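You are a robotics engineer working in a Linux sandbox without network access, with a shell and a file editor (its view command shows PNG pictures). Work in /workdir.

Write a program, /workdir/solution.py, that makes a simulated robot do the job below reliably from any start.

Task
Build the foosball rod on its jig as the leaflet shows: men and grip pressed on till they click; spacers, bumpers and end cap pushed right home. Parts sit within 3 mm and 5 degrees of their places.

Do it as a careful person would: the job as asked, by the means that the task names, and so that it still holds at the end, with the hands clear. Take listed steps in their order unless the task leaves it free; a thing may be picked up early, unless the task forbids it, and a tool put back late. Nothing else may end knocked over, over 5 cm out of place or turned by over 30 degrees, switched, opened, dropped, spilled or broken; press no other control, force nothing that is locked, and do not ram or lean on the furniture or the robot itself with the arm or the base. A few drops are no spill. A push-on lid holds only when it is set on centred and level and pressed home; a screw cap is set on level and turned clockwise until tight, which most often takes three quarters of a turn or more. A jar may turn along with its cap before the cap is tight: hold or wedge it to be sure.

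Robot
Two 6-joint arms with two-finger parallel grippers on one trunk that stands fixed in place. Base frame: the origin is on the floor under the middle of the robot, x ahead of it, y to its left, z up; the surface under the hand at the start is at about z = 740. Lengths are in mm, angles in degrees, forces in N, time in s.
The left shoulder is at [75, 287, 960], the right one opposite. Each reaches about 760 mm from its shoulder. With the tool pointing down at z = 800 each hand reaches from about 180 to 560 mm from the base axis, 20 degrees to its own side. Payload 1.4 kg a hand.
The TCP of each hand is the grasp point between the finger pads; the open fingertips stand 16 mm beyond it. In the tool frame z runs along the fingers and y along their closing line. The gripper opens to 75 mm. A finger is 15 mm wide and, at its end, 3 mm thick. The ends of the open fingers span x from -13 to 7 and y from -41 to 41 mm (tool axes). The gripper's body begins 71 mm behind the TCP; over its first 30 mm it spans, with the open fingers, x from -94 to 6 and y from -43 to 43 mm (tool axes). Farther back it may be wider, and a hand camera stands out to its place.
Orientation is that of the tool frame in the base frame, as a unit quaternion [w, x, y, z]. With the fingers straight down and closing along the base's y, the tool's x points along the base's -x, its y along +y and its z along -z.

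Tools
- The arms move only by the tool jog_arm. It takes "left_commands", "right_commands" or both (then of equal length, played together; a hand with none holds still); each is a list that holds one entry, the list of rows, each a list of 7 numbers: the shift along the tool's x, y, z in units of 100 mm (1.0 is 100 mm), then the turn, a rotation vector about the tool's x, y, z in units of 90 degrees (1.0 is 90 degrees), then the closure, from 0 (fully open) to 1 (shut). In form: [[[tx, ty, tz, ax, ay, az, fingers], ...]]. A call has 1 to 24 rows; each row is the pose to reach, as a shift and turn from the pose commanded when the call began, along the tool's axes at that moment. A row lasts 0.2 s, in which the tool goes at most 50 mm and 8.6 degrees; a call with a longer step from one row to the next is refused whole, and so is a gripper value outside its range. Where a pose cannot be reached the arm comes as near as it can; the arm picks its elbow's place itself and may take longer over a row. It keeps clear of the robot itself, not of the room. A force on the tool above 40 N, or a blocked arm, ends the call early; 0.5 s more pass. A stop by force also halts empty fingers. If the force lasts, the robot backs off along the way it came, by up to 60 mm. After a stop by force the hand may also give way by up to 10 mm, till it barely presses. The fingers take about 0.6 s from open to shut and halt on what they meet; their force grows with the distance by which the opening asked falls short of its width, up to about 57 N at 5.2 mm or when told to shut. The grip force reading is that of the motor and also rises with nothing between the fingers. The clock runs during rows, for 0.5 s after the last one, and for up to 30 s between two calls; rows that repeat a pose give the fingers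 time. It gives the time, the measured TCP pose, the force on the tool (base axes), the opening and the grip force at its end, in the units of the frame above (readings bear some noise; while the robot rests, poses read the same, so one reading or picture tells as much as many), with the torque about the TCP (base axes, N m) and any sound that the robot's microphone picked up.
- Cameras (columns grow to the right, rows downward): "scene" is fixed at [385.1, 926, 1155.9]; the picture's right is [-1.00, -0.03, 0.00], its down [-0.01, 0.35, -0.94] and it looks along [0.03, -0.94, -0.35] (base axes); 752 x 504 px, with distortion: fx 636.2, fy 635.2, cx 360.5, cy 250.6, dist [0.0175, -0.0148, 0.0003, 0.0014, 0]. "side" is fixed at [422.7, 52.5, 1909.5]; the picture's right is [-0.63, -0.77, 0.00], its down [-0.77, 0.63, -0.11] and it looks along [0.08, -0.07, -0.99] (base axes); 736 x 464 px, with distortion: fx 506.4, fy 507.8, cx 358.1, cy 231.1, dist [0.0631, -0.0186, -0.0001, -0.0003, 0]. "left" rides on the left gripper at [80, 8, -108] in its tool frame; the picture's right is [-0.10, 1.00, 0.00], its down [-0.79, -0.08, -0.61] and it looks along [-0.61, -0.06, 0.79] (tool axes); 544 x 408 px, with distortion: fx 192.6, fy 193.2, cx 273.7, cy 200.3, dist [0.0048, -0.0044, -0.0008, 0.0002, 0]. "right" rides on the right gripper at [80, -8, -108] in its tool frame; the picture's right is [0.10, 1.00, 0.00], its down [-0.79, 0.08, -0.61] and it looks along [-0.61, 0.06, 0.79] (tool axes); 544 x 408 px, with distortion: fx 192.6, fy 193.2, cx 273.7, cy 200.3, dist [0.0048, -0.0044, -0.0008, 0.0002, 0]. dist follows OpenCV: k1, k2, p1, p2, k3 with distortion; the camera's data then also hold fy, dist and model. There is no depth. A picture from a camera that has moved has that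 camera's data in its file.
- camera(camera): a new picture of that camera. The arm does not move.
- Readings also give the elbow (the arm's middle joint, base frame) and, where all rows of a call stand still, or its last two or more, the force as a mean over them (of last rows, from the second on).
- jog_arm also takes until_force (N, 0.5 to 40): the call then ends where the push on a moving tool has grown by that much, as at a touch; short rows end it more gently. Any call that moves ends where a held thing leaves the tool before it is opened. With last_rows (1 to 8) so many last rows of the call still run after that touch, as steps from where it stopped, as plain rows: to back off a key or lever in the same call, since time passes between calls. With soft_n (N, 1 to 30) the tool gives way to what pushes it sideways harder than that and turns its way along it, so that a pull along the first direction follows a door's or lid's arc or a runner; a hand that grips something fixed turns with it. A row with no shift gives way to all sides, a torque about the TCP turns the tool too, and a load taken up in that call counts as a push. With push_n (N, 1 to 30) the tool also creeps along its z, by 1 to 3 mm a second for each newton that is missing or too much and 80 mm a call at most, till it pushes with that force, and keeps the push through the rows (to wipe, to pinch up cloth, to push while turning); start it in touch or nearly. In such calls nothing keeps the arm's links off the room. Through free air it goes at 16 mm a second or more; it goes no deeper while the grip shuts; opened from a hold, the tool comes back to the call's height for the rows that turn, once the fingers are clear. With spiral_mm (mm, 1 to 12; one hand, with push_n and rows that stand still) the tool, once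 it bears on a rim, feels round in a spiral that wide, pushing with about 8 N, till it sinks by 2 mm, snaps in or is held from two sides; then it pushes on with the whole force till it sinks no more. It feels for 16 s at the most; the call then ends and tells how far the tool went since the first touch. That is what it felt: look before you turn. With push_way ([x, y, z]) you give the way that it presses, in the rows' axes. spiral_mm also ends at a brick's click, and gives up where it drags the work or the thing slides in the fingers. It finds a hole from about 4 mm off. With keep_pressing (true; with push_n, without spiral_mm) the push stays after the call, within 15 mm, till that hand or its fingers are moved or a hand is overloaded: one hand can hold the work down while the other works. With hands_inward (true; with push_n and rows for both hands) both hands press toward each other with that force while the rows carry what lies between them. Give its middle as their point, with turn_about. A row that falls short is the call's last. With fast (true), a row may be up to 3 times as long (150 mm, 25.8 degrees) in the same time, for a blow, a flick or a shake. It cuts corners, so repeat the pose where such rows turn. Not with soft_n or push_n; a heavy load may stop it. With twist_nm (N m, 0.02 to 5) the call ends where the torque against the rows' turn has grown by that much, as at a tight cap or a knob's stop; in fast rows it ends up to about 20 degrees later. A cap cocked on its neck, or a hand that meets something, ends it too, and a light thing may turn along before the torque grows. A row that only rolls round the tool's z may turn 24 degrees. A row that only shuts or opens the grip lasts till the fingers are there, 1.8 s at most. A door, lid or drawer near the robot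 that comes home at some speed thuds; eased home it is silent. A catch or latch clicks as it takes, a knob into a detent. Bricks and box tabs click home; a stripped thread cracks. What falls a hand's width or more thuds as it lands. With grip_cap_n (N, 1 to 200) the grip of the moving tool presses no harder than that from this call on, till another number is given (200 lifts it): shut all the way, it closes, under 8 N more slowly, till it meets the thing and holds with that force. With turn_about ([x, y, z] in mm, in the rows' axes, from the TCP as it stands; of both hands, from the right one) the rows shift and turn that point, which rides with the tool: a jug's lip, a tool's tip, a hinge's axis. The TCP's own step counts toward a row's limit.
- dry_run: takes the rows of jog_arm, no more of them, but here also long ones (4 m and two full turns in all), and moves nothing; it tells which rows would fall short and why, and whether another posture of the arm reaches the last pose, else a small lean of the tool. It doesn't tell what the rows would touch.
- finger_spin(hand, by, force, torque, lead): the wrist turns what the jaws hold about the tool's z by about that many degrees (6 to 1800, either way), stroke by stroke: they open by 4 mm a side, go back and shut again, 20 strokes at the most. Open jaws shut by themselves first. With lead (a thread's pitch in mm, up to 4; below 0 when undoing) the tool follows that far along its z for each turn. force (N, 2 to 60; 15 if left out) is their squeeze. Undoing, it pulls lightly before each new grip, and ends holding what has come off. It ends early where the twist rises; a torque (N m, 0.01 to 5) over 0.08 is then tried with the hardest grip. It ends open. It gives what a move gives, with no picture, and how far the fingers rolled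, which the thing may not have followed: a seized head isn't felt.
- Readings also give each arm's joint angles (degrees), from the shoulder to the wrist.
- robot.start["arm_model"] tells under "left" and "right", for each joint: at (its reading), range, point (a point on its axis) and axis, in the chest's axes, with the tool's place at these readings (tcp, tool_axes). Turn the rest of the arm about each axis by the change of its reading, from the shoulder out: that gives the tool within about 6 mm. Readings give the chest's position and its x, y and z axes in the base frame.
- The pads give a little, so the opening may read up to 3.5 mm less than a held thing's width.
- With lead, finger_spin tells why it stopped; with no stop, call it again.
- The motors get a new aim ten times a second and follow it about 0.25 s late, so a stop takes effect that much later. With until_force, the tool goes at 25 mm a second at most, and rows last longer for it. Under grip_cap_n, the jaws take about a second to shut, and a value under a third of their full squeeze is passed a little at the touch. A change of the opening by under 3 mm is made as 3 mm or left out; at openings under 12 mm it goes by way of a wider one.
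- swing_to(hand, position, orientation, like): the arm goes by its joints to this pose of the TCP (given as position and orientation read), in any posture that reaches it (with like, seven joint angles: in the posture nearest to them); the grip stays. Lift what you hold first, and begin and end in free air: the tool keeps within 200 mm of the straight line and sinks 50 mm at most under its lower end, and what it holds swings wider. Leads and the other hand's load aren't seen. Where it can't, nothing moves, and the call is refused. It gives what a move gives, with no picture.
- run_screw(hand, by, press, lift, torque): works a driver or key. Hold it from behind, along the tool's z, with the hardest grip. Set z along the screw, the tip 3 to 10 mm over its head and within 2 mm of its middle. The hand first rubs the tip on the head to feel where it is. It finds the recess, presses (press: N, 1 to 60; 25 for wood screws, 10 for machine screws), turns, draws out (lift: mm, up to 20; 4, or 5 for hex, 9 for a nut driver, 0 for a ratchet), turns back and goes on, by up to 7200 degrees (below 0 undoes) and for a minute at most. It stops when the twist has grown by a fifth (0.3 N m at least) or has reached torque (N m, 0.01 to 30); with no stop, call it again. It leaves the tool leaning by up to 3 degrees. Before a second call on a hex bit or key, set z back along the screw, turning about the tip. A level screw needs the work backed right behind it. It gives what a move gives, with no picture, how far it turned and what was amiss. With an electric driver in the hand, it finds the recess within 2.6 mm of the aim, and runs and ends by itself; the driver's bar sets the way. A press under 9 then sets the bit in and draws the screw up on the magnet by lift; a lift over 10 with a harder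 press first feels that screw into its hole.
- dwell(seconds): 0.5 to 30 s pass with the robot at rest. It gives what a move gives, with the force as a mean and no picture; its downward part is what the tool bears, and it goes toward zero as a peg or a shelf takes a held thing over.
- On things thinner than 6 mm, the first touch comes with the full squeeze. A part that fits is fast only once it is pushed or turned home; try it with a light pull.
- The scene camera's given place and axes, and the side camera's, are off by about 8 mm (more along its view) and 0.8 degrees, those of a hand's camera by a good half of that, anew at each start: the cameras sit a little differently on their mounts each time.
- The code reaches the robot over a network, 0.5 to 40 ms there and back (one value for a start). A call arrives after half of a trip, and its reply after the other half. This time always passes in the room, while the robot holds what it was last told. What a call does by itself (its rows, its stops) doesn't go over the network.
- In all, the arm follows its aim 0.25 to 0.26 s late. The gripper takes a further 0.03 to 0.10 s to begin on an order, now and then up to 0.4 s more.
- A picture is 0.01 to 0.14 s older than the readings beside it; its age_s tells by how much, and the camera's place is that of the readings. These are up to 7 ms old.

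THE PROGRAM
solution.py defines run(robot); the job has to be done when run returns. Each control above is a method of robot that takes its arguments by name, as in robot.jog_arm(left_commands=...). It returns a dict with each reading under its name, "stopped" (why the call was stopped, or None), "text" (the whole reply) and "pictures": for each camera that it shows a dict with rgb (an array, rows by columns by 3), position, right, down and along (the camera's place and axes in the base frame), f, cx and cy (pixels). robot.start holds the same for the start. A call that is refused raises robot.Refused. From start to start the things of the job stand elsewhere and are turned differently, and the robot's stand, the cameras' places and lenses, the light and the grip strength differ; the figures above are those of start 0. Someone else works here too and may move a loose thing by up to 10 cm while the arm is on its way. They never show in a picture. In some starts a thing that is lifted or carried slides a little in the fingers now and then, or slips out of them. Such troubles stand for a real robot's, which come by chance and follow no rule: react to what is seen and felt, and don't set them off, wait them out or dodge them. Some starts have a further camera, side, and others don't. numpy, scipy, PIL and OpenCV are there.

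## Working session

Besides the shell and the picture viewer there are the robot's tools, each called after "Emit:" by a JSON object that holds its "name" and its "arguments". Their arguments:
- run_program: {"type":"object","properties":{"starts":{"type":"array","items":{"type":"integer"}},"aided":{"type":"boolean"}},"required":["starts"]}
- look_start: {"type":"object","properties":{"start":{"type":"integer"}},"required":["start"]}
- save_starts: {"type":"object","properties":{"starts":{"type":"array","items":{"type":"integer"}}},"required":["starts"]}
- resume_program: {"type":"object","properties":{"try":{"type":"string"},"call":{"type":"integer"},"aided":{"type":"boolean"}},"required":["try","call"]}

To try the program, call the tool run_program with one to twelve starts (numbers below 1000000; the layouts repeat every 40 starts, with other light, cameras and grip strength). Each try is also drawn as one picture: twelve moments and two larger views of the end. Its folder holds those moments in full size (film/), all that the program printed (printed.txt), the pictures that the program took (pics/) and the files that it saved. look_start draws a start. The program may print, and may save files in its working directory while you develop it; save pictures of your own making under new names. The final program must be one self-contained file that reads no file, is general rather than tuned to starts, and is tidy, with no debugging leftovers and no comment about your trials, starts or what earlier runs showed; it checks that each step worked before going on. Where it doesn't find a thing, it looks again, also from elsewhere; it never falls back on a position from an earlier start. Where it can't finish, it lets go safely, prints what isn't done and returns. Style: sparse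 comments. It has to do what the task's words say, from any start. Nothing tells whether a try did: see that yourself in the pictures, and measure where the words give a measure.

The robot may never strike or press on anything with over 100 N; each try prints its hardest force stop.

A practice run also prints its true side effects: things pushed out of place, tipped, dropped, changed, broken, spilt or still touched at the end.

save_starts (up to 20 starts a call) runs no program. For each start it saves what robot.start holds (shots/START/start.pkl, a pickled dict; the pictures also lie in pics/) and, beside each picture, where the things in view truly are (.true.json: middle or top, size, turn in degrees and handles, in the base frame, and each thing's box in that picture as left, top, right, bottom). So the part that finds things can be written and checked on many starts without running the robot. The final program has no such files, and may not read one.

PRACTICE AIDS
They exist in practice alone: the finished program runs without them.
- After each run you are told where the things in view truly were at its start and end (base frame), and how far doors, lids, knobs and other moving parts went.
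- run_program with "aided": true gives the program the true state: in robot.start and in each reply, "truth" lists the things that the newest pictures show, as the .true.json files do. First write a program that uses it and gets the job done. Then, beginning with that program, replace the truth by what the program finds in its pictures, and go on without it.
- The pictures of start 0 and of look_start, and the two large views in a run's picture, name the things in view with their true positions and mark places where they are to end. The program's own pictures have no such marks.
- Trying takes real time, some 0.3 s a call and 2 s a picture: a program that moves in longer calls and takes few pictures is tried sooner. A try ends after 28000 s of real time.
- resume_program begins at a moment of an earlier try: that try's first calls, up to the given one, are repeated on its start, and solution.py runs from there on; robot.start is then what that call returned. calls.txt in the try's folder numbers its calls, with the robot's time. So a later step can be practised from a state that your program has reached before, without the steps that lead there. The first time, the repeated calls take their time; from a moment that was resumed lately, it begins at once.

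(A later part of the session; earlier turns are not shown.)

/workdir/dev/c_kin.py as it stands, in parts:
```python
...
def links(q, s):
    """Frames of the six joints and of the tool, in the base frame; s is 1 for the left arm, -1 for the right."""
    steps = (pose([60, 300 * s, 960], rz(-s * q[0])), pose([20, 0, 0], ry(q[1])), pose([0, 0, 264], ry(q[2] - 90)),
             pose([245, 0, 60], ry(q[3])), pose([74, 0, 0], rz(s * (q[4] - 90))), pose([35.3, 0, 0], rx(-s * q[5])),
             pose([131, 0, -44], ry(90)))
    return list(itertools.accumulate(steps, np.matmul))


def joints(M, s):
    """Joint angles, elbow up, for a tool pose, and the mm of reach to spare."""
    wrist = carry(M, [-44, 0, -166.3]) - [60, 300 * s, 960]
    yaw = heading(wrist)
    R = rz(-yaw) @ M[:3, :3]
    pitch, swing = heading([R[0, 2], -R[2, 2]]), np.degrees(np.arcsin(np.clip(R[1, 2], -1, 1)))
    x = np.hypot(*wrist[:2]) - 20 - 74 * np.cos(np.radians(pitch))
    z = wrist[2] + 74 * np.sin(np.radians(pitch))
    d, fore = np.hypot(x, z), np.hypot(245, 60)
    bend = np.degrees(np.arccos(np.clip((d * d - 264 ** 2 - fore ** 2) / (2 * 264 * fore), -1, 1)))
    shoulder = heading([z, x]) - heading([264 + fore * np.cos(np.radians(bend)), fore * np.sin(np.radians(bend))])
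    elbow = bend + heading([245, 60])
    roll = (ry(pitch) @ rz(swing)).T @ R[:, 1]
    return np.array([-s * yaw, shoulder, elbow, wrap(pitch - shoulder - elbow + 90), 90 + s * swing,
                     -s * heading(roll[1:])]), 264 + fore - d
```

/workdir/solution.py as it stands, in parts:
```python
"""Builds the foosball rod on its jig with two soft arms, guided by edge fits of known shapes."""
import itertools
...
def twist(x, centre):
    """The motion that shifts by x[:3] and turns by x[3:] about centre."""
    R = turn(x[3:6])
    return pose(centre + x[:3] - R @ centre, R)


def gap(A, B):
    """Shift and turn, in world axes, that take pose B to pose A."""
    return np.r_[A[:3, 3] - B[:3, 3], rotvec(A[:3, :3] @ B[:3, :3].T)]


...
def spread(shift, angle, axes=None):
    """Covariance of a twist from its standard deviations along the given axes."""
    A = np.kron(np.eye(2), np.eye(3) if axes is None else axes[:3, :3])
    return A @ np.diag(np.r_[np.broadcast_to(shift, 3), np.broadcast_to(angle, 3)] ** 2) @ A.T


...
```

```bash
cd /workdir; cat dev/geo.py dev/dbg.py dev/env.py dev/t6.py; cat mont.py
```

```text
# parametrised geometry for calibration
G=dict(bx0=-90,bx1=45,by=280,bz=10.5, nx0=-25,nx1=14.5,ny=15,nz=32.5, wz=36, wt=3, wy0=15.5,wy1=19, sx0=-16,sx1=8,
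       ex0=-28,ex1=18,ey=19, px0=-76.5,px1=-65,py=11,pz=40, scy=180,scx0=-74,scx1=30,scr=3.3, rodx=79,rodz=30,
       ry0=288,ry1=312,rxw=19,rz=31,rin=8.5, sbx=10,sbz=4, pinz=12.7)
def jig_parts(g):
    P=[(box(g['bx0'],g['bx1'],-g['by'],g['by'],0,g['bz']),WOOD)]
    for y in range(-240,241,120):
        N=[box(g['nx0'],g['nx1'],-g['ny'],g['ny'],g['bz'],g['nz']),
           wall(g['ex0'],g['nx0'],-g['ey'],g['ey'],g),wall(g['ex1'],g['nx1'],-g['ey'],g['ey'],g),
           box(g['px0'],g['px1'],-g['py'],g['py'],g['bz'],g['pz'])]
        for s in (-1,1):
            N+=[wall(s*g['wy1'],s*g['wy0'],g['nx0'],g['sx0'],g)[:,[1,0,2]],wall(s*g['wy1'],s*g['wy0'],g['sx1'],g['nx1'],g)[:,[1,0,2]]]
        P+=[(n+[0,y,0],WOOD) for n in N]
    for s in (-1,1):
        for t in (-1,1):
            P.append((box(g['rodx']+t*g['rin'],g['rodx']+t*g['rxw'],s*g['ry0'],s*g['ry1'],0,g['rz']),WOOD))
    P.append((box(g['rodx']-g['sbx'],g['rodx']+g['sbx'],-g['ry0'],g['ry0'],0,g['sbz']),WOOD))
    M=[(circle(g['scr'],0,12)[:,[1,2,0]]+[x,y,g['bz']+.3],EZ,STEEL) for x in (g['scx0'],g['scx1']) for y in (-g['scy'],g['scy'])]
    return P,M
def rod_parts(g):
    P=[(cylinder(7.95,y,y+155,24)[:,[1,0,2]],STEEL) for y in range(-465,465,155)]
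    for y in range(-240,241,120):
        P.append((np.r_[cylinder(2,-g['pinz']+2,g['pinz']-2,12),cylinder(.8,-g['pinz'],g['pinz'],12)][:,[1,2,0]]+[0,y,0],BLACK))
    return P,[]
S=dict(tx0=-23,tx1=14,tw=15,td=14,gr=8.3,lx=-58,lw0=12,lw1=7.5,ld0=7,ld1=4.5,fx=-78,fw=10,fd=6,hx=27,ha=11,hb=10,hc=9,nw=5,nd=5,hr=2.5,s0=-19,s1=-11,s2=5,s3=12,sw=14.5)
def shell_parts(g,striped):
    w,d,r=g['tw'],g['td'],g['gr']
    a=np.radians([0,30,60,90]); arc=np.c_[r*np.cos(a),-r*np.sin(a)]
    def prism(xz): return np.array([(x,y,z) for x,z in xz for y in (-w,w)])
    P=[]
    for s,end in ((-1,g['tx0']),(1,g['tx1'])):
        P.append(prism([(end,0),(s*r,0),(s*r,-d),(end,-d)]))
        for (x0,z0),(x1,z1) in zip(arc[:-1],arc[1:]):
            P.append(prism([(s*x0,z0),(s*x1,z1),(s*x1,-d),(s*x0,-d)]))
    P.append(np.r_[box(g['tx0'],g['tx0'],-g['lw0'],g['lw0'],-g['ld0'],0)[:4],box(g['lx'],g['lx'],-g['lw1'],g['lw1'],-g['ld1'],0)[:4]])
    P.append(box(g['fx'],g['lx'],-g['fw'],g['fw'],-g['fd'],0))
    P.append(box(g['tx1'],g['hx']-6,-g['nw'],g['nw'],-g['nd'],0))
    head=np.vstack([circle(np.cos(e),-np.sin(e),20) for e in np.radians([0,22,45,67])]+[[[-1,0,0]]])[:,[1,2,0]]
    P.append(head*[g['ha'],g['hb'],g['hc']]+[g['hx'],0,0])
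    hole=circle(g['hr'],0,12)[:,[1,2,0]]
    M=[(hole+[0,0,-r*.97],EZ,BLACK),(hole[::-1]+[0,0,-d],-EZ,BLACK)]
    if striped:
        for x0,x1 in ((g['s0'],g['s1']),(g['s2'],g['s3'])):
            M.append((np.array([(x0,-g['sw'],-d),(x0,g['sw'],-d),(x1,g['sw'],-d),(x1,-g['sw'],-d)]),-EZ,WHITE))
    return [(p,RED) for p in P],M
F=dict(xf=7,zt=16,xt=-6.2,yt=1.7,z1=-13,x1=-27.2,y1=7,z2=-48,x2=-48,y2=21.6,y2o=21.6,y0=0.2)
def finger_parts(g,s,other):
    def sec(z,xa,xb,ya,yb): return np.array([(xa,g['y0'],z),(xb,g['y0'],z),(xa,ya,z),(xb,yb,z)])*[1,s,1]
    a=sec(g['zt'],g['xf'],g['xt'],g['yt'],g['yt'])
    b=sec(g['z1'],g['xf'],g['x1'],g['y1'],g['y1']*.5)
    y2=g['y2o'] if other else g['y2']
    c=sec(g['z2'],g['xf'],g['x2'],y2,y2*.5)
    return [(np.r_[a,b],FINGER),(np.r_[b,c],FINGER)],[]
def palm_parts(w):
    return [(box(-94,7,-43,43,-101,-65),FINGER)]+[(box(-70,7,s*(w/2-.5),s*(w/2+27),-75,-48),FINGER) for s in (-1,1)],[]

TR=dict(ax0=-203,ax1=-115,ty0=350,ty1=431,tz=3.5,tsx=-152,tsy0=360,tsy1=420,
        cr=9,cw=3,cz=20,sy=5,by_=10,capw=8,capz=20,capy=11,gw=11,gz=19,gy=42,gx=-126,gyc=-395,gzc=31.5,gr_=16,gl=57,
        spr=13.5,spi=8.6,spl=5,bur=14,bui=8.3,bul=10,car=12.5,cal=13,cai=8.2,gi=8.2)
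def tray_parts(g,s):
    P=[box(g['ax0'],g['ax1'],s*g['ty0'],s*g['ty1'],0,g['tz'])]
    for t in (-1,1):
        for yc,h in ((365,g['sy']),(420,g['by_'])):
            P.append(box(-190+t*g['cr'],-190+t*(g['cr']+g['cw']),s*(yc-h),s*(yc+h),g['tz'],g['cz']))
        if s>0: P.append(box(-126+t*g['capw'],-126+t*(g['capw']+g['cw']),395-g['capy'],395+g['capy'],g['tz'],g['capz']))
        else: P.append(box(g['gx']+t*g['gw'],g['gx']+t*(g['gw']+g['cw']),g['gyc']-g['gy'],g['gyc']+g['gy'],g['tz'],g['gz']))
    M=[(circle(3.3,0,12)[:,[1,2,0]]+[g['tsx'],s*y,g['tz']+.3],EZ,STEEL) for y in (g['tsy0'],g['tsy1'])]
    return [(p,WOOD) for p in P],M
def tube_parts(ro,ri,h,mat):
    o=cylinder(ro,-h,h,24).reshape(2,24,3); i=cylinder(ri,-h,h,24).reshape(2,24,3)
    return [(np.r_[o[:,[k,(k+1)%24,(k+2)%24]].reshape(-1,3),i[:,[k,(k+2)%24]].reshape(-1,3)],mat) for k in range(0,24,2)],[]
def solid_parts(ro,h,mat): return [(cylinder(ro,-h,h,32),mat)],[]

def wall(xo,xi,y0,y1,g): return np.array([(x,y,z) for x,zt in ((xo,g['wz']),(xi,g['wzi'])) for y in (y0,y1) for z in (g['bz'],zt)])
PP={'bx0': -89.97, 'bx1': 44.29, 'by': 279.8, 'bz': 11.03, 'nx0': -25.3, 'nx1': 13.8, 'ny': 14.85, 'nz': 33.22, 'wz': 36.28, 'wt': 3.0, 'wy0': 15.5, 'wy1': 18.93, 'sx0': -17.75, 'sx1': 7.43, 'ex0': -28.83, 'ex1': 17.21, 'ey': 18.89, 'px0': -76.87, 'px1': -65.15, 'py': 10.93, 'pz': 40.17, 'scy': 180.03, 'scx0': -75.25, 'scx1': 29.49, 'scr': 3.26, 'rodx': 79.0, 'rodz': 30.0, 'ry0': 287.93, 'ry1': 311.9, 'rxw': 19.34, 'rz': 30.47, 'rin': 7.46, 'sbx': 9.68, 'sbz': 4.09, 'pinz': 12, 'tx0': -20.21, 'tx1': 18.03, 'tw': 15.07, 'td': 14.0, 'gr': 8.28, 'lx': -55.7, 'lw0': 11.77, 'lw1': 7.43, 'ld0': 8.82, 'ld1': 5.53, 'fx': -75.93, 'fw': 10.81, 'fd': 6.3, 'hx': 29.76, 'ha': 10.69, 'hb': 10.66, 'hc': 8.47, 'nw': 5.11, 'nd':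 4.56, 'hr': 2.48, 's0': -15.41, 's1': -7.76, 's2': 6.57, 's3': 14.19, 'sw': 13.91, 'ax0': -202.19, 'ax1': -115.52, 'ty0': 350.22, 'ty1': 439, 'tz': 3.31, 'tsx': -159, 'tsy0': 366, 'tsy1': 424, 'cr': 8, 'cw': 3, 'cz': 19.2, 'sy': 8, 'by_': 13, 'capw': 6.62, 'capz': 18.46, 'capy': 15, 'gw': 8.83, 'gz': 17.8, 'gy': 43.28, 'gx': -126.08, 'gyc': -394.2, 'gzc': 30.82, 'gr_': 16.0, 'gl': 56.93, 'spr': 13.53, 'spi': 8.6, 'spl': 5.06, 'bur': 13.21, 'bui': 8.3, 'bul': 9.64, 'car': 12.17, 'cal': 12.55, 'cai': 8.2, 'gi': 8.2, 'wzi': 34.5, 'fz': 33, 'fx0': -17, 'fx1': 7.5}
import pickle,json,glob,time,sys,os
sys.path.insert(0,'/workdir')
from mont import mont
np.set_printoptions(precision=2,suppress=True,linewidth=170)
def overlay(view,bodies,others=(),s=2,crop=None,most=4000,spacing=1.5):
    im=cv2.resize(np.ascontiguousarray(view.rgb[...,::-1]),None,fx=s,fy=s,interpolation=cv2.INTER_CUBIC)
    if bodies:
        e=Edges(view,bodies,others,spacing=spacing,most=most)
        for (u,v),sd in zip(e.uv,e.sides):
            x,y=int(round((u+.5)*s-.5)),int(round((v+.5)*s-.5))
            im[y:y+1+(s>2.5),x:x+1+(s>2.5)]=(255,255,0) if sd.max()<=1 else (0,255,0)
    if crop: im=im[int(crop[1]*s):int(crop[3]*s),int(crop[0]*s):int(crop[2]*s)]
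    return im
def qpose(r,h):
    q=r[h+'_orientation']; return pose(r[h+'_position'],Rotation.from_quat([*q[1:],q[0]]).as_matrix())
def truth(start):
    out={}
    for f in glob.glob(f'/workdir/shots/{start%40}/pics/*.true.json'):
        for t in json.load(open(f))['things']: out[(t['name'],tuple(t['centre']))]=t
    return list(out.values())
def hand_bodies(w,h):
    return [(FING[s],pose([0,s*w/2,0])) for s in (-1,1)],[(Shape(*palm_parts(w)),np.eye(4))]
FING={s:Shape(*finger_parts(F,s,0)) for s in (-1,1)}
def mount_of(pic,r,h):
    v=View(pic); v.pose=inv(qpose(r,h))@v.pose
    a,b=hand_bodies(r[h+'_gripper_width'],h)
    f=Fit(v,a,np.zeros(3),spread(4,.45),b)
    return inv(f.move)@v.pose
for _f in ['a_base.py','b_vision.py','geo.py','dbg.py']:
    exec(compile(open('/workdir/dev/'+_f).read(),_f,'exec'))
exec(open('env.py').read())
from scipy.optimize import least_squares
P,items,poses=pickle.load(open('ba1.pkl','rb'))
def chain(q,s):
    # q: 6 joint readings -> frames
    M=pose([60,300*s,960],rz(-s*q[0])); Fs=[M]
    M=M@pose([20,0,0],ry(q[1])); Fs.append(M)
    M=M@pose([0,0,264],ry(q[2]-90)); Fs.append(M)
    M=M@pose([245,0,60],ry(q[3])); Fs.append(M)
    M=M@pose([74,0,0],rz(s*(q[4]-90))); Fs.append(M)
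    M=M@pose([35.3,0,0],rx(-s*q[5])); Fs.append(M)
    return Fs,M@pose([131,0,-44],ry(90))
def grav(Fs):
    ms=[(1,1.45,[0,0,132]),(2,.98,[122,0,55]),(3,.47,[55,0,0]),(5,.9,[40,0,-5])]
    ax=[EZ,EY,EY,EY,EZ,EX]; out=[]
    for j in range(6):
        t=sum((np.cross(carry(Fs[k],c)-Fs[j][:3,3],[0,0,-9.81*m])/1000 for k,m,c in ms if k>=j),np.zeros(3))
        out.append(t@(Fs[j][:3,:3]@ax[j]))
    return np.array(out)
for st in (28,24):
  for h in HANDS:
    s=SIDE[h]; D=[i for i in items if i['s']==st and i['h']==h and i['score']>.5]
    Q=[np.delete(i['r'][h+'_joint angles'],2) for i in D]
    Tt=[i['view'].pose@inv(i['mount']) for i in D]; Tr=[qpose(i['r'],h) for i in D]
    print(st,h,len(D),'fk err',np.abs([gap(chain(q,s)[1],t) for q,t in zip(Q,Tr)]).max(0))
    tau=[grav(chain(q,s)[0]) for q in Q]
    def res(x,flex):
        out=[]
        for q,t,tr,ta in zip(Q,Tt,Tr,tau):
            sg=np.array([1,1,1,1,s,-s])
            M=chain(q+x[:6]+flex*x[6:12]*ta*sg,s)[1]@inv(chain(q,s)[1])@tr
            M=twist(x[18:24],np.array([60,300*s,960.]))@M@twist(x[12:18],np.zeros(3))
            out.append(gap(t,M)*[1,1,1,3,3,3])
        return np.r_[np.ravel(out),x[:6]/3,x[6:12]/.3,x[12:15]/1,x[15:18]/.5,x[18:21]/.5,x[21:]/.1]
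    for flex in (0,1):
        x=least_squares(res,np.zeros(24),args=(flex,),loss='soft_l1').x; r=res(x,flex)[:-24].reshape(-1,6)/[1,1,1,3,3,3]
        print('  off',x[:6],'flex',x[6:12]*flex,'tool',x[12:18],'base',x[18:],'\n   rms',np.sqrt((r**2).mean(0)))
    if st==24 and h=='left':
        for q,ta,rr in zip(Q,tau,r): print(q,ta,rr)
import cv2,numpy as np,sys,glob
def mont(files,cols,out,s=1.0,crop=None,rot=False):
    ims=[]
    for f in files:
        im=cv2.imread(f) if isinstance(f,str) else f
        if crop: im=im[crop[1]:crop[3],crop[0]:crop[2]]
        if rot: im=im[::-1,::-1]
        im=cv2.resize(im,None,fx=s,fy=s,interpolation=cv2.INTER_CUBIC if s>1 else cv2.INTER_AREA)
        if isinstance(f,str): cv2.putText(im,f.split('/')[-1][:-4],(3,14),0,0.5,(0,255,255),1)
        ims.append(im)
    h=max(i.shape[0] for i in ims);w=max(i.shape[1] for i in ims)
    ims=[np.pad(i,((0,h-i.shape[0]),(0,w-i.shape[1]),(0,0))) for i in ims]
    while len(ims)%cols: ims.append(np.zeros_like(ims[0]))
    cv2.imwrite(out,np.vstack([np.hstack(ims[i:i+cols]) for i in range(0,len(ims),cols)]))
```

View /workdir/start0/pics/000_scene.png

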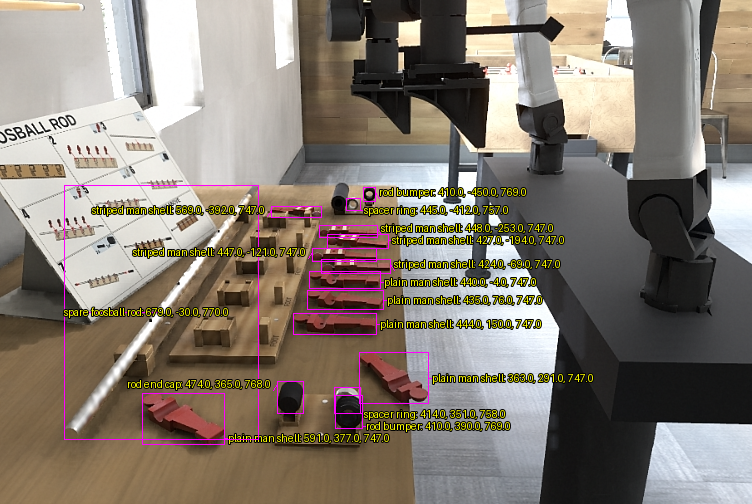

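View /workdir/start0/pics/000_side.png

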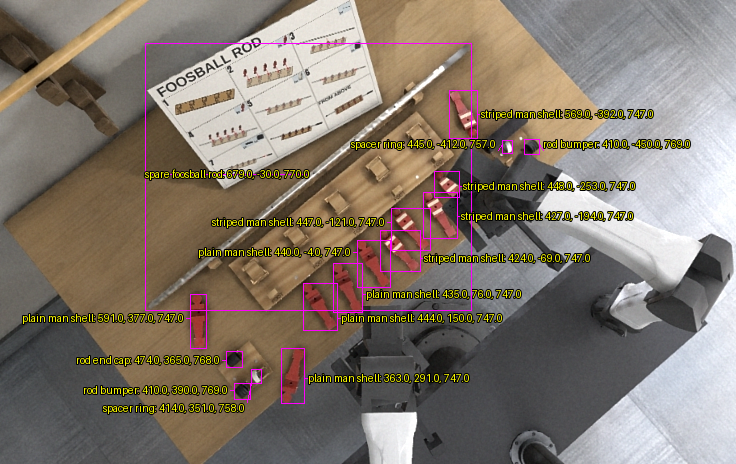

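```bash
cd /workdir; cat dev/ex4.py; head -c 2500 runs/007_start24/printed.txt; echo; ls shots/0/pics; head -c 2500 shots/0/pics/000_scene.true.json; ls runs/005_start28 runs/005_start28/pics | head -40
```

```text
import pickle
def run(robot):
    h='left'; s=1; rng=np.random.default_rng(0); S={}
    def rd(r):
        q=r[h+'_orientation']; return pose(r[h+'_position'],Rotation.from_quat([*q[1:],q[0]]).as_matrix())
    S['cmd']=rd(robot.start)
    def jog(Ms,g=1,**k):
        rows=[]
        for M in Ms:
            D=inv(S['cmd'])@M; rows.append([float(x) for x in np.r_[D[:3,3]/100,rotvec(D)/90,g]])
        r=robot.jog_arm(left_commands=[rows],**k); S['cmd']=Ms[-1]; S['r']=r
        return rd(r)
    def go(M):
        a,b=joints(S['cmd'],s)[0],joints(M,s)[0]
        return jog([links(a+(b-a)*t,s)[-1] for t in np.linspace(0,1,21)[1:]])
    out={}
    for name,M0 in (('far',pose([600,250,830],ry(-40)@DOWN)),('near',pose([450,350,830],ry(-15)@rz(90)@DOWN))):
        m=go(M0); print(name,'go',gap(m,M0).round(2), [gap(jog([M0]),M0)[:3].round(1).tolist() for _ in range(3)])
        E={k:[] for k in ('plain','hold','dither','dither2','above','ilc')}
        for i in range(6):
            T=lambda: shifted(M0,rng.normal(size=3)*3)
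            M=T(); E['plain'].append(gap(jog([M]),M)[:3])
            E['hold'].append(gap(jog([M]*8),M)[:3])
            M=T(); q=joints(M,s)[0]; A=np.array([.5,.8,.8,.8,.6,.5])
            E['dither'].append(gap(jog([links(q+A*a,s)[-1] for a in (1,-1,.8,-.6,.45,-.3,.15,0)]),M)[:3])
            M=T(); q=joints(M,s)[0]
            E['dither2'].append(gap(jog([links(q+A*a,s)[-1] for a in (1,1,-.7,-.7,.4,.4,-.2,-.2,0)]),M)[:3])
            M=T(); E['above'].append(gap(jog([shifted(M,[0,0,z]) for z in (10,10,7,4,2,0)]),M)[:3])
            M=T(); C=M; e=[]
            for k in range(5):
                m=jog([C]); d=gap(M,m); C=nudged(C,d*.7); e.append(norm(d[:3]))
            E['ilc'].append(e)
        for k,v in E.items(): print('  ',k,np.mean(v,0).round(2),np.std(v,0).round(2))
    M=pose([560,440,775],ry(-35)@DOWN); go(shifted(M,[0,0,50])); go(M)
    for z in list(range(770,735,-3))+list(range(740,775,5)):
        m=jog([shifted(M,[0,0,z-775])]*3); r=S['r']
        print(z,m[:3,3].round(1),r['left_mean force'],r['stopped'])
        if r['left_mean force'][2]>30: break
    m=jog([M]*3)
    m=jog([shifted(M,[0,0,-z]) for z in range(3,37,3)],until_force=6); print(m[:3,3],S['r']['text'][:900])
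    S['cmd']=m; m2=jog([shifted(m,[0,0,20])]*3); print(gap(m2,S['cmd']).round(1))
far go [-1.5   0.9   1.4  -0.19  0.12  0.18] [[-1.5, 1.0, 1.6], [-1.5, 1.0, 1.6], [-1.5, 1.0, 1.6]]
   plain [-0.36  0.3  -0.87] [0.72 0.69 2.93]
   hold [-0.41  0.5  -0.97] [0.76 0.45 3.17]
   dither [ 0.19 -0.05  0.61] [0.82 0.57 1.81]
   dither2 [-0.38  0.2   0.58] [0.7  0.84 0.73]
   above [ 0.49 -0.03  3.58] [0.45 0.71 0.98]
   ilc [2.71 1.25 1.21 0.88 0.96] [1.22 0.43 0.68 0.41 0.47]
near go [ 0.1   1.6  -1.1   0.15  0.22  0.1 ] [[0.2, 1.6, -0.9], [0.2, 1.6, -0.9], [0.1, 1.6, -0.9]]
   plain [0.11 0.04 1.06] [0.7  0.6  2.17]
   hold [-0.03 -0.02  0.94] [0.72 0.58 2.23]
   dither [-0.43  0.25  0.17] [0.86 0.64 1.46]
   dither2 [ 0.19  0.18 -0.08] [1.32 0.84 0.55]
   above [1.03 0.42 2.71] [0.78 0.83 0.71]
   ilc [2.13 1.15 1.06 1.19 0.88] [0.6  0.45 0.54 0.56 0.39]
770 [561.6 440.9 773.4] [-0.18, 0.13, 0.54] None
767 [562.3 440.7 771.3] [-0.24, -0.21, 0.23] None
764 [561.7 441.2 767.8] [0.13, -0.35, 0.66] None
761 [561.3 440.4 764.2] [-0.34, 0.21, 0.62] None
758 [561.6 440.5 760.4] [-0.06, 0.09, 0.48] None
755 [561.4 441.  758.1] [-0.5, 0.29, 0.15] None
752 [561.4 441.3 757.4] [-0.86, -0.23, 1.69] None
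749 [561.4 441.4 757.1] [-2.1, -0.23, 3.3] None
746 [561.5 441.  756.9] [-3.27, -0.54, 5.19] None
743 [561.4 441.3 756.9] [-4.19, -0.67, 5.88] None
740 [561.5 440.9 756.6] [-4.44, -0.67, 8.24] None
737 [561.5 440.9 756.5] [-5.44, -1.29, 8.92] None
740 [561.6 440.9 756.7] [-4.41, -0.97, 7.84] None
745 [561.6 440.8 757.1] [-2.64, -0.8, 5.52] None
750 [561.6 440.8 757.4] [-1.44, -0.04, 3.56] None
755 [561.6 440.5 757.5] [-0.73, -0.65, 0.95] None
760 [561.2 441.  757.9] [0.22, -0.36, -0.32] None
765 [559.4 439.4 761.2] [0.46, 0.16, -0.62] None
770 [558.9 439.7 765.8] [0.61, -0.23, -0.47] None
[560.4 439.5 757.8] time: 202.4
left_position: [560.4, 439.5, 757.8]
left_orientation: [0.302, 0.0, 0.953, 0.0]
left_ft_force: [0.6, 0.1, 0.0]
left_torque: [-0.04, -0.03, 0.0]
left_gripper_width: 0.0
left_gripper_force: 38.0
left_joint angles: [-17.6, 49.2, 0.0, 91.6, 5.4, 80.0, -14.5]
left_elbow: [269.9, 366.1, 1132.8]
right_position: [314.4, -105.8, 970.1]
right_orientation: [-0.005, -0.002, 1.0, 0.0]
right_ft_force: [-0.3, 0.1, 0.3]
right_torque: [-0.01, -0.01, 0.01]
right_gripper_width: 75.1
right_gripper_force: 0.1
right_joint angles: [32.9, 19.0, 0.0, 84.7, 76.8, 89.7, 32.7]
right_elbow: [148.9, -242.1, 1209.9]
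left joints allow a turn about the tool's z of: [100.0, -130.0]
chest position: [0.1, 0.2, 960.0]
chest axes: [[1.0, 0.0, 0.0], [0.0, 1.0, 0.0], [0.0, 0.0
000_left.json
000_left.png
000_left.true.json
000_right.json
000_right.png
000_right.true.json
000_scene.json
000_scene.png
000_scene.true.json
000_side.json
000_side.png
000_side.true.json
{"time_s": 0.0, "things": [{"name": "plain man shell", "centre": [363.0, 291.0, 747.0], "size": [30.0, 116.0, 14.0], "yaw": 36.0, "tilt": 0, "foot_top_z": [740.0, 754.0], "box": [359, 352, 428, 403]}, {"name": "plain man shell", "centre": [444.0, 150.0, 747.0], "size": [30.0, 116.0, 14.0], "yaw": -96.0, "tilt": 0, "foot_top_z": [740.0, 754.0], "box": [293, 313, 376, 334]}, {"name": "plain man shell", "centre": [591.0, 377.0, 747.0], "size": [30.0, 116.0, 14.0], "yaw": -125.0, "tilt": 0, "foot_top_z": [740.0, 754.0], "box": [142, 393, 224, 444]}, {"name": "plain man shell", "centre": [435.0, 76.0, 747.0], "size": [30.0, 116.0, 14.0], "yaw": -104.0, "tilt": 0, "foot_top_z": [740.0, 754.0], "box": [307, 290, 383, 309]}, {"name": "plain man shell", "centre": [440.0, -4.0, 747.0], "size": [30.0, 116.0, 14.0], "yaw": -99.0, "tilt": 0, "foot_top_z": [740.0, 754.0], "box": [309, 271, 380, 288]}, {"name": "spare foosball rod", "centre": [679.0, -30.0, 770.0], "size": [25.0, 16.0, 930.0], "yaw": 0.0, "tilt": 90, "foot_top_z": [757.0, 783.0], "box": [64, 185, 258, 439]}, {"name": "spacer ring", "centre": [414.0, 351.0, 758.0], "size": [27.0, 27.0, 10.0], "yaw": 172.0, "tilt": 90, "foot_top_z": [744.0, 771.0], "box": [334, 387, 360, 413]}, {"name": "rod bumper", "centre": [410.0, 390.0, 769.0], "size": [28.0, 28.0, 20.0], "yaw": -28.0, "tilt": 90, "foot_top_z": [755.0, 783.0], "box": [335, 395, 362, 428]}, {"name": "rod end cap", "centre": [474.0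, 365.0, 768.0], "size": [25.0, 25.0, 26.0], "yaw": 90.0, "tilt": 90, "foot_top_z": [756.0, 781.0], "box": [277, 381, 303, 413]}, {"name": "spacer ring", "centre": [445.0, -412.0, 757.0], "size": [27.0, 27.0, 10.0], "yaw": 166.0, "tilt": 90, "foot_top_z": [741.0, 774.0], "box": [346, 198, 360, 210]}, {"name": "rod bumper", "centre": [410.0, -450.0, 769.0], "size": [28.0, 28.0, 20.0], "yaw": 24.0, "tilt": 90, "foot_top_z": [755.0, 783.0], "box": [363, 187, 375, 201]}, {"name": "striped man shell", "centre": [424.0, -69.0, 747.0], "size": [30.0, 116.0, 14.0], "yaw": -87.0, "tilt": 0, "foot_top_z": [740.0, 754.0], "box": [321, 259, 390, 273]}, {"name": "striped man shell", "centre": [447.0, -121.0, 747.0], "size": [30.0, 116.0, 14.0], "yaw": -90.0, "tilt": 0, "foot_top_z": [740.0, 754.0], "box": [312, 248, 376, 261]}, {"name": "striped man shell", "centre": [427.0, -194.0, 747.0], "size": [30.0, 116.0, 14.0], "yaw": -99.0, "tilt": 0, "foot_top_z": [740.0, 754.0], "box": [327, 234, 388, 248]}, {"name": "striped man shell", "centreruns/005_start28:
calls.txt
film
film.png
log.pkl
pics
printed.txt
solution.py

runs/005_start28/pics:
000_left.json
000_left.png
000_right.json
000_right.png
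000_scene.json
000_scene.png
000_side.json
000_side.png
004_right.json
004_right.png
006_right.json
006_right.png
009_right.json
009_right.png
011_right.json
011_right.png
013_right.json
013_right.png
015_right.json
015_right.png
017_right.json
017_right.png
021_right.json
021_right.png
023_right.json
023_right.png
025_right.json
025_right.png
027_right.json
027_right.png
```

```bash
mkdir -p /workdir/src && cd /workdir/src && cat > a_base.py <<'EOF'
"""Builds the foosball rod on its jig with two soft arms, guided by edge fits of known shapes."""
import itertools

import cv2
import numpy as np
from scipy import ndimage
from scipy.spatial import ConvexHull
from scipy.spatial.transform import Rotation

EX, EY, EZ = np.eye(3)
ORIGIN = np.zeros(3)
SIDE = {"left": 1, "right": -1}
norm = np.linalg.norm


class Trouble(Exception):
    """A step did not go as it should."""


# ---------------------------------------------------------------- poses (mm, degrees; also in stacks)

def turn(vector):
    vector = np.radians(np.asarray(vector, float))
    return Rotation.from_rotvec(vector.reshape(-1, 3)).as_matrix().reshape(vector.shape + (3,))


def rotvec(R):
    return np.degrees(Rotation.from_matrix(R[..., :3, :3].reshape(-1, 3, 3)).as_rotvec()).reshape(R.shape[:-2] + (3,))


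def pose(p=ORIGIN, R=np.eye(3)):
    p = np.asarray(p, float)
    M = np.zeros(np.broadcast_shapes(p.shape[:-1], R.shape[:-2]) + (4, 4))
    M[..., :3, :3], M[..., :3, 3], M[..., 3, 3] = R[..., :3, :3], p, 1
    return M


def spin(axis, angle):
    return pose(R=turn(np.multiply.outer(angle, axis)))


def rx(angle):
    return spin(EX, angle)


def ry(angle):
    return spin(EY, angle)


def rz(angle):
    return spin(EZ, angle)


def place(M):
    return M[..., :3, 3]


def inv(M):
    R = np.swapaxes(M[..., :3, :3], -1, -2)
    return pose(-(R @ M[..., :3, 3:])[..., 0], R)


def carry(M, points):
    points = np.asarray(points, float)
    return points @ np.swapaxes(M[..., :3, :3], -1, -2) + (place(M) if points.ndim == 1 else place(M)[..., None, :])


def shifted(M, d):
    return pose(place(M) + d, M)


def twist(x, centre):
    """The motion that shifts by x[:3] and turns by x[3:] about centre."""
    R = turn(x[..., 3:6])
    return pose(centre + x[..., :3] - R @ centre, R)


def gap(A, B):
    """Shift and turn, in world axes, that take pose B to pose A."""
    return np.concatenate([place(A) - place(B), rotvec(A @ inv(B))], -1)


def nudged(M, x):
    x = np.asarray(x, float)
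    return pose(place(M) + x[..., :3], turn(x[..., 3:]) @ M[..., :3, :3])


def unit(v):
    return v / np.maximum(norm(v, axis=-1, keepdims=True), 1e-9)


def angle(x, y):
    return np.degrees(np.arctan2(y, x))


def wrap(a):
    return (a + 180) % 360 - 180


def cos(a):
    return np.cos(np.radians(a))


def sin(a):
    return np.sin(np.radians(a))


def spread(shift, tilt, axes=np.eye(3)):
    """Covariance of a twist from its standard deviations along the given axes."""
    A = np.kron(np.eye(2), axes[:3, :3])
    return A @ np.diag(np.r_[np.broadcast_to(shift, 3), np.broadcast_to(tilt, 3)] ** 2) @ A.T


def grid(*axes):
    return np.array(list(itertools.product(*axes)), float)


DOWN = ry(180)

# ---------------------------------------------------------------- arm kinematics

LIMITS = np.array([[-140, 140], [-80, 112], [20, 170], [-86, 86], [6, 174], [-116, 116]])


def links(q, s):
    """Frames of the six joints and of the tool, in the base frame; s is 1 for the left arm, -1 for the right."""
    q = np.moveaxis(q, -1, 0)
    steps = (pose([60, 300 * s, 960], rz(-s * q[0])), pose([20, 0, 0], ry(q[1])), pose([0, 0, 264], ry(q[2] - 90)),
             pose([245, 0, 60], ry(q[3])), pose([74, 0, 0], rz(s * (q[4] - 90))), pose([35.3, 0, 0], rx(-s * q[5])),
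             pose([131, 0, -44], ry(90)))
    return list(itertools.accumulate(steps, np.matmul))


def joint_axes(frames, s):
    return np.stack([F[..., :3, :3] @ a for F, a in zip(frames, (-s * EZ, EY, EY, EY, s * EZ, -s * EX))], -2)


def joints(M, s):
    """Joint angles, elbow up, for a tool pose, and the mm of reach to spare."""
    wx, wy, wz = np.moveaxis(carry(M, [-44, 0, -166.3]) - [60, 300 * s, 960], -1, 0)
    yaw = angle(wx, wy)
    R = rz(-yaw) @ M
    pitch, swing = angle(R[..., 0, 2], -R[..., 2, 2]), np.degrees(np.arcsin(np.clip(R[..., 1, 2], -1, 1)))
    x, z = np.hypot(wx, wy) - 20 - 74 * cos(pitch), wz + 74 * sin(pitch)
    d, fore = np.hypot(x, z), np.hypot(245, 60)
    bend = np.degrees(np.arccos(np.clip((d * d - 264 ** 2 - fore ** 2) / (2 * 264 * fore), -1, 1)))
    shoulder = angle(z, x) - angle(264 + fore * cos(bend), fore * sin(bend))
    elbow = bend + angle(245, 60)
    R = rz(-swing) @ ry(-pitch) @ R
    return np.stack([-s * yaw, shoulder, elbow, wrap(pitch - shoulder - elbow + 90), 90 + s * swing,
                     -s * angle(R[..., 1, 1], R[..., 2, 1])], -1), 264 + fore - d
EOF
cat > /tmp/t.py <<'EOF'
exec(open('/workdir/src/a_base.py').read())
import time,pickle,json,glob
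np.set_printoptions(precision=2,suppress=True,linewidth=170)
rng=np.random.default_rng(0)
q=rng.uniform([-60,-20,30,-80,20,-110],[60,90,140,80,160,110],(2000,6))
for s in (1,-1):
    t=time.time(); M=links(q,s)[-1]; q2,sp=joints(M,s); print(time.time()-t,np.percentile(np.abs(q-q2).max(1),[50,90,99]))
t=time.time()
for i in range(100): joints(links(q[i],1)[-1],1)
print((time.time()-t)/100)
st=pickle.load(open('/workdir/shots/0/start.pkl','rb'))
print([j['range'] for j in st['arm_model']['left']['joints']] if 'joints' in st['arm_model']['left'] else st['arm_model']['left'])
def truth(start):
    out={}
    for f in glob.glob(f'/workdir/shots/{start%40}/pics/*.true.json'):
        for t in json.load(open(f))['things']: out[(t['name'],tuple(t['centre']))]=t
    return list(out.values())
for n in range(40):
    T=truth(n); rod=[t for t in T if 'spare' in t['name']][0]['centre']; o=np.array([rod[0]-84,rod[1],740])
    s=f'{n:2d} ({o[0]:.0f},{o[1]:.0f})'
    for nm,c in (('spacer','S'),('bumper','B'),('cap','C')):
        for t in sorted([t for t in T if nm in t['name']],key=lambda t:-t['centre'][1]):
            p=np.array(t['centre'])-o
            home=abs(p[2]-28.5)<1.6 and (abs(p[0]+185)<2 or abs(p[0]+121)<2)
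            s+=f' {c}.' if home else f" {c}({p[0]:.0f},{p[1]:.0f},{p[2]:.0f}|{t['tilt']})"
    print(s)
EOF
python3 /tmp/t.py
```

```text
0.006402015686035156 [0. 0. 0.]
0.004156827926635742 [0. 0. 0.]
0.00019469976425170898
{'at': [39.86, 8.2, 0.0, 88.73, 82.36, 89.53, 39.8], 'range': [[-148.0, 173.0], [-88.0, 118.0], [0.0, 0.0], [2.0, 175.0], [-88.0, 88.0], [2.0, 178.0], [-118.0, 118.0]], 'point': [[60.0, 300.0, -40.9], [75.3, 287.2, 0.0], [75.3, 287.2, 0.0], [104.2, 263.0, 261.3], [296.5, 102.5, 291.3], [327.5, 76.7, 217.8], [297.4, 101.5, 182.0]], 'axis': [[0.0, 0.0, -1.0], [0.6409, 0.7677, 0.0], [0.0, 0.0, 0.0], [0.6409, 0.7677, 0.0], [0.6409, 0.7677, 0.0], [0.7676, -0.6408, 0.0124], [-0.0042, 0.0142, 0.9999]], 'slides': [False, False, False, False, False, False, False], 'tcp': [253.9, 99.6, 50.8], 'tool_axes': [[-1.0, 0.0011, -0.0042], [0.0011, 0.9999, -0.0142], [0.0042, -0.0142, -0.9999]]}
 0 (595,-30) S(-181,381,18|90) S(-150,-382,17|90) B. B. C.
 1 (545,120) S. S. B. B. C.
 2 (595,-80) S(-152,395,9|180) S. B(-123,435,18|90) B(-157,-398,18|90) C.
 3 (645,-30) S. S. B. B(-150,-428,18|90) C.
 4 (495,-80) S(-157,360,17|90) S. B(-175,378,20|37) B(-188,-415,30|100) C.
 5 (595,20) S. S. B(-201,391,13|15) B. C.
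 6 (645,-30) S(-181,383,18|90) S. B(-136,424,18|90) B(-187,-428,31|81) C.
 7 (645,-30) S. S(-168,-383,18|90) B. B. C.
 8 (545,120) S(-181,390,9|180) S. B(-145,420,18|90) B(-188,-458,14|90) C.
 9 (645,-80) S(-179,383,18|90) S. B. B. C.
10 (645,70) S. S. B(-156,436,14|180) B. C.
11 (545,20) S(-172,381,18|90) S(-180,-381,18|90) B. B. C.
12 (545,-80) S. S(-172,-380,18|90) B. B. C.
13 (595,-30) S. S. B. B. C.
14 (545,120) S. S(-183,-386,18|90) B. B. C.
15 (595,-30) S(-152,359,18|90) S. B(-145,424,18|90) B. C.
16 (595,20) S(-181,381,18|90) S(-167,-382,18|90) B(-145,423,18|90) B. C.
17 (645,-80) S. S. B(-184,387,21|39) B. C.
18 (645,-80) S. S. B(-145,399,18|90) B(-182,-388,21|40) C.
19 (645,-30) S. S. B. B(-185,-388,17|13) C(-160,384,16|90)
20 (595,70) S. S(-174,-382,18|90) B(-143,426,18|90) B. C.
21 (595,-30) S. S. B(-145,396,18|90) B(-179,-389,21|43) C.
22 (595,120) S(-167,385,18|90) S. B(-154,421,18|90) B. C.
23 (495,20) S. S. B. B. C.
24 (545,20) S. S. B. B. C.
25 (495,20) S. S(-156,-413,9|180) B. B. C.
26 (495,70) S. S(-163,-386,18|90) B. B. C.
27 (545,20) S. S. B(-77,438,14|90) B(-184,-388,17|13) C(-144,382,16|90)
28 (495,-80) S. S. B(-160,402,18|90) B(-149,-429,18|160) C.
29 (645,120) S. S. B. B. C.
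30 (545,70) S. S(-169,-382,18|90) B(-169,391,18|90) B. C.
31 (545,-80) S. S. B. B(-183,-389,20|35) C.
32 (645,-80) S. S(-183,-381,18|90) B. B. C.
33 (695,-80) S. S. B(-154,402,18|90) B. C.
34 (545,-30) S. S. B. B(-151,-402,18|90) C.
35 (595,20) S. S(-177,-383,18|90) B(-156,397,18|90) B(-183,-424,30|96) C.
36 (595,-80) S(-179,376,17|47) S(-149,-384,18|90) B. B. C.
37 (595,20) S. S(-177,-388,18|90) B(-124,426,18|90) B. C.
38 (595,-30) S(-163,383,18|90) S. B. B(-180,-394,18|90) C.
39 (545,70) S. S. B(-185,388,17|13) B. C.
```

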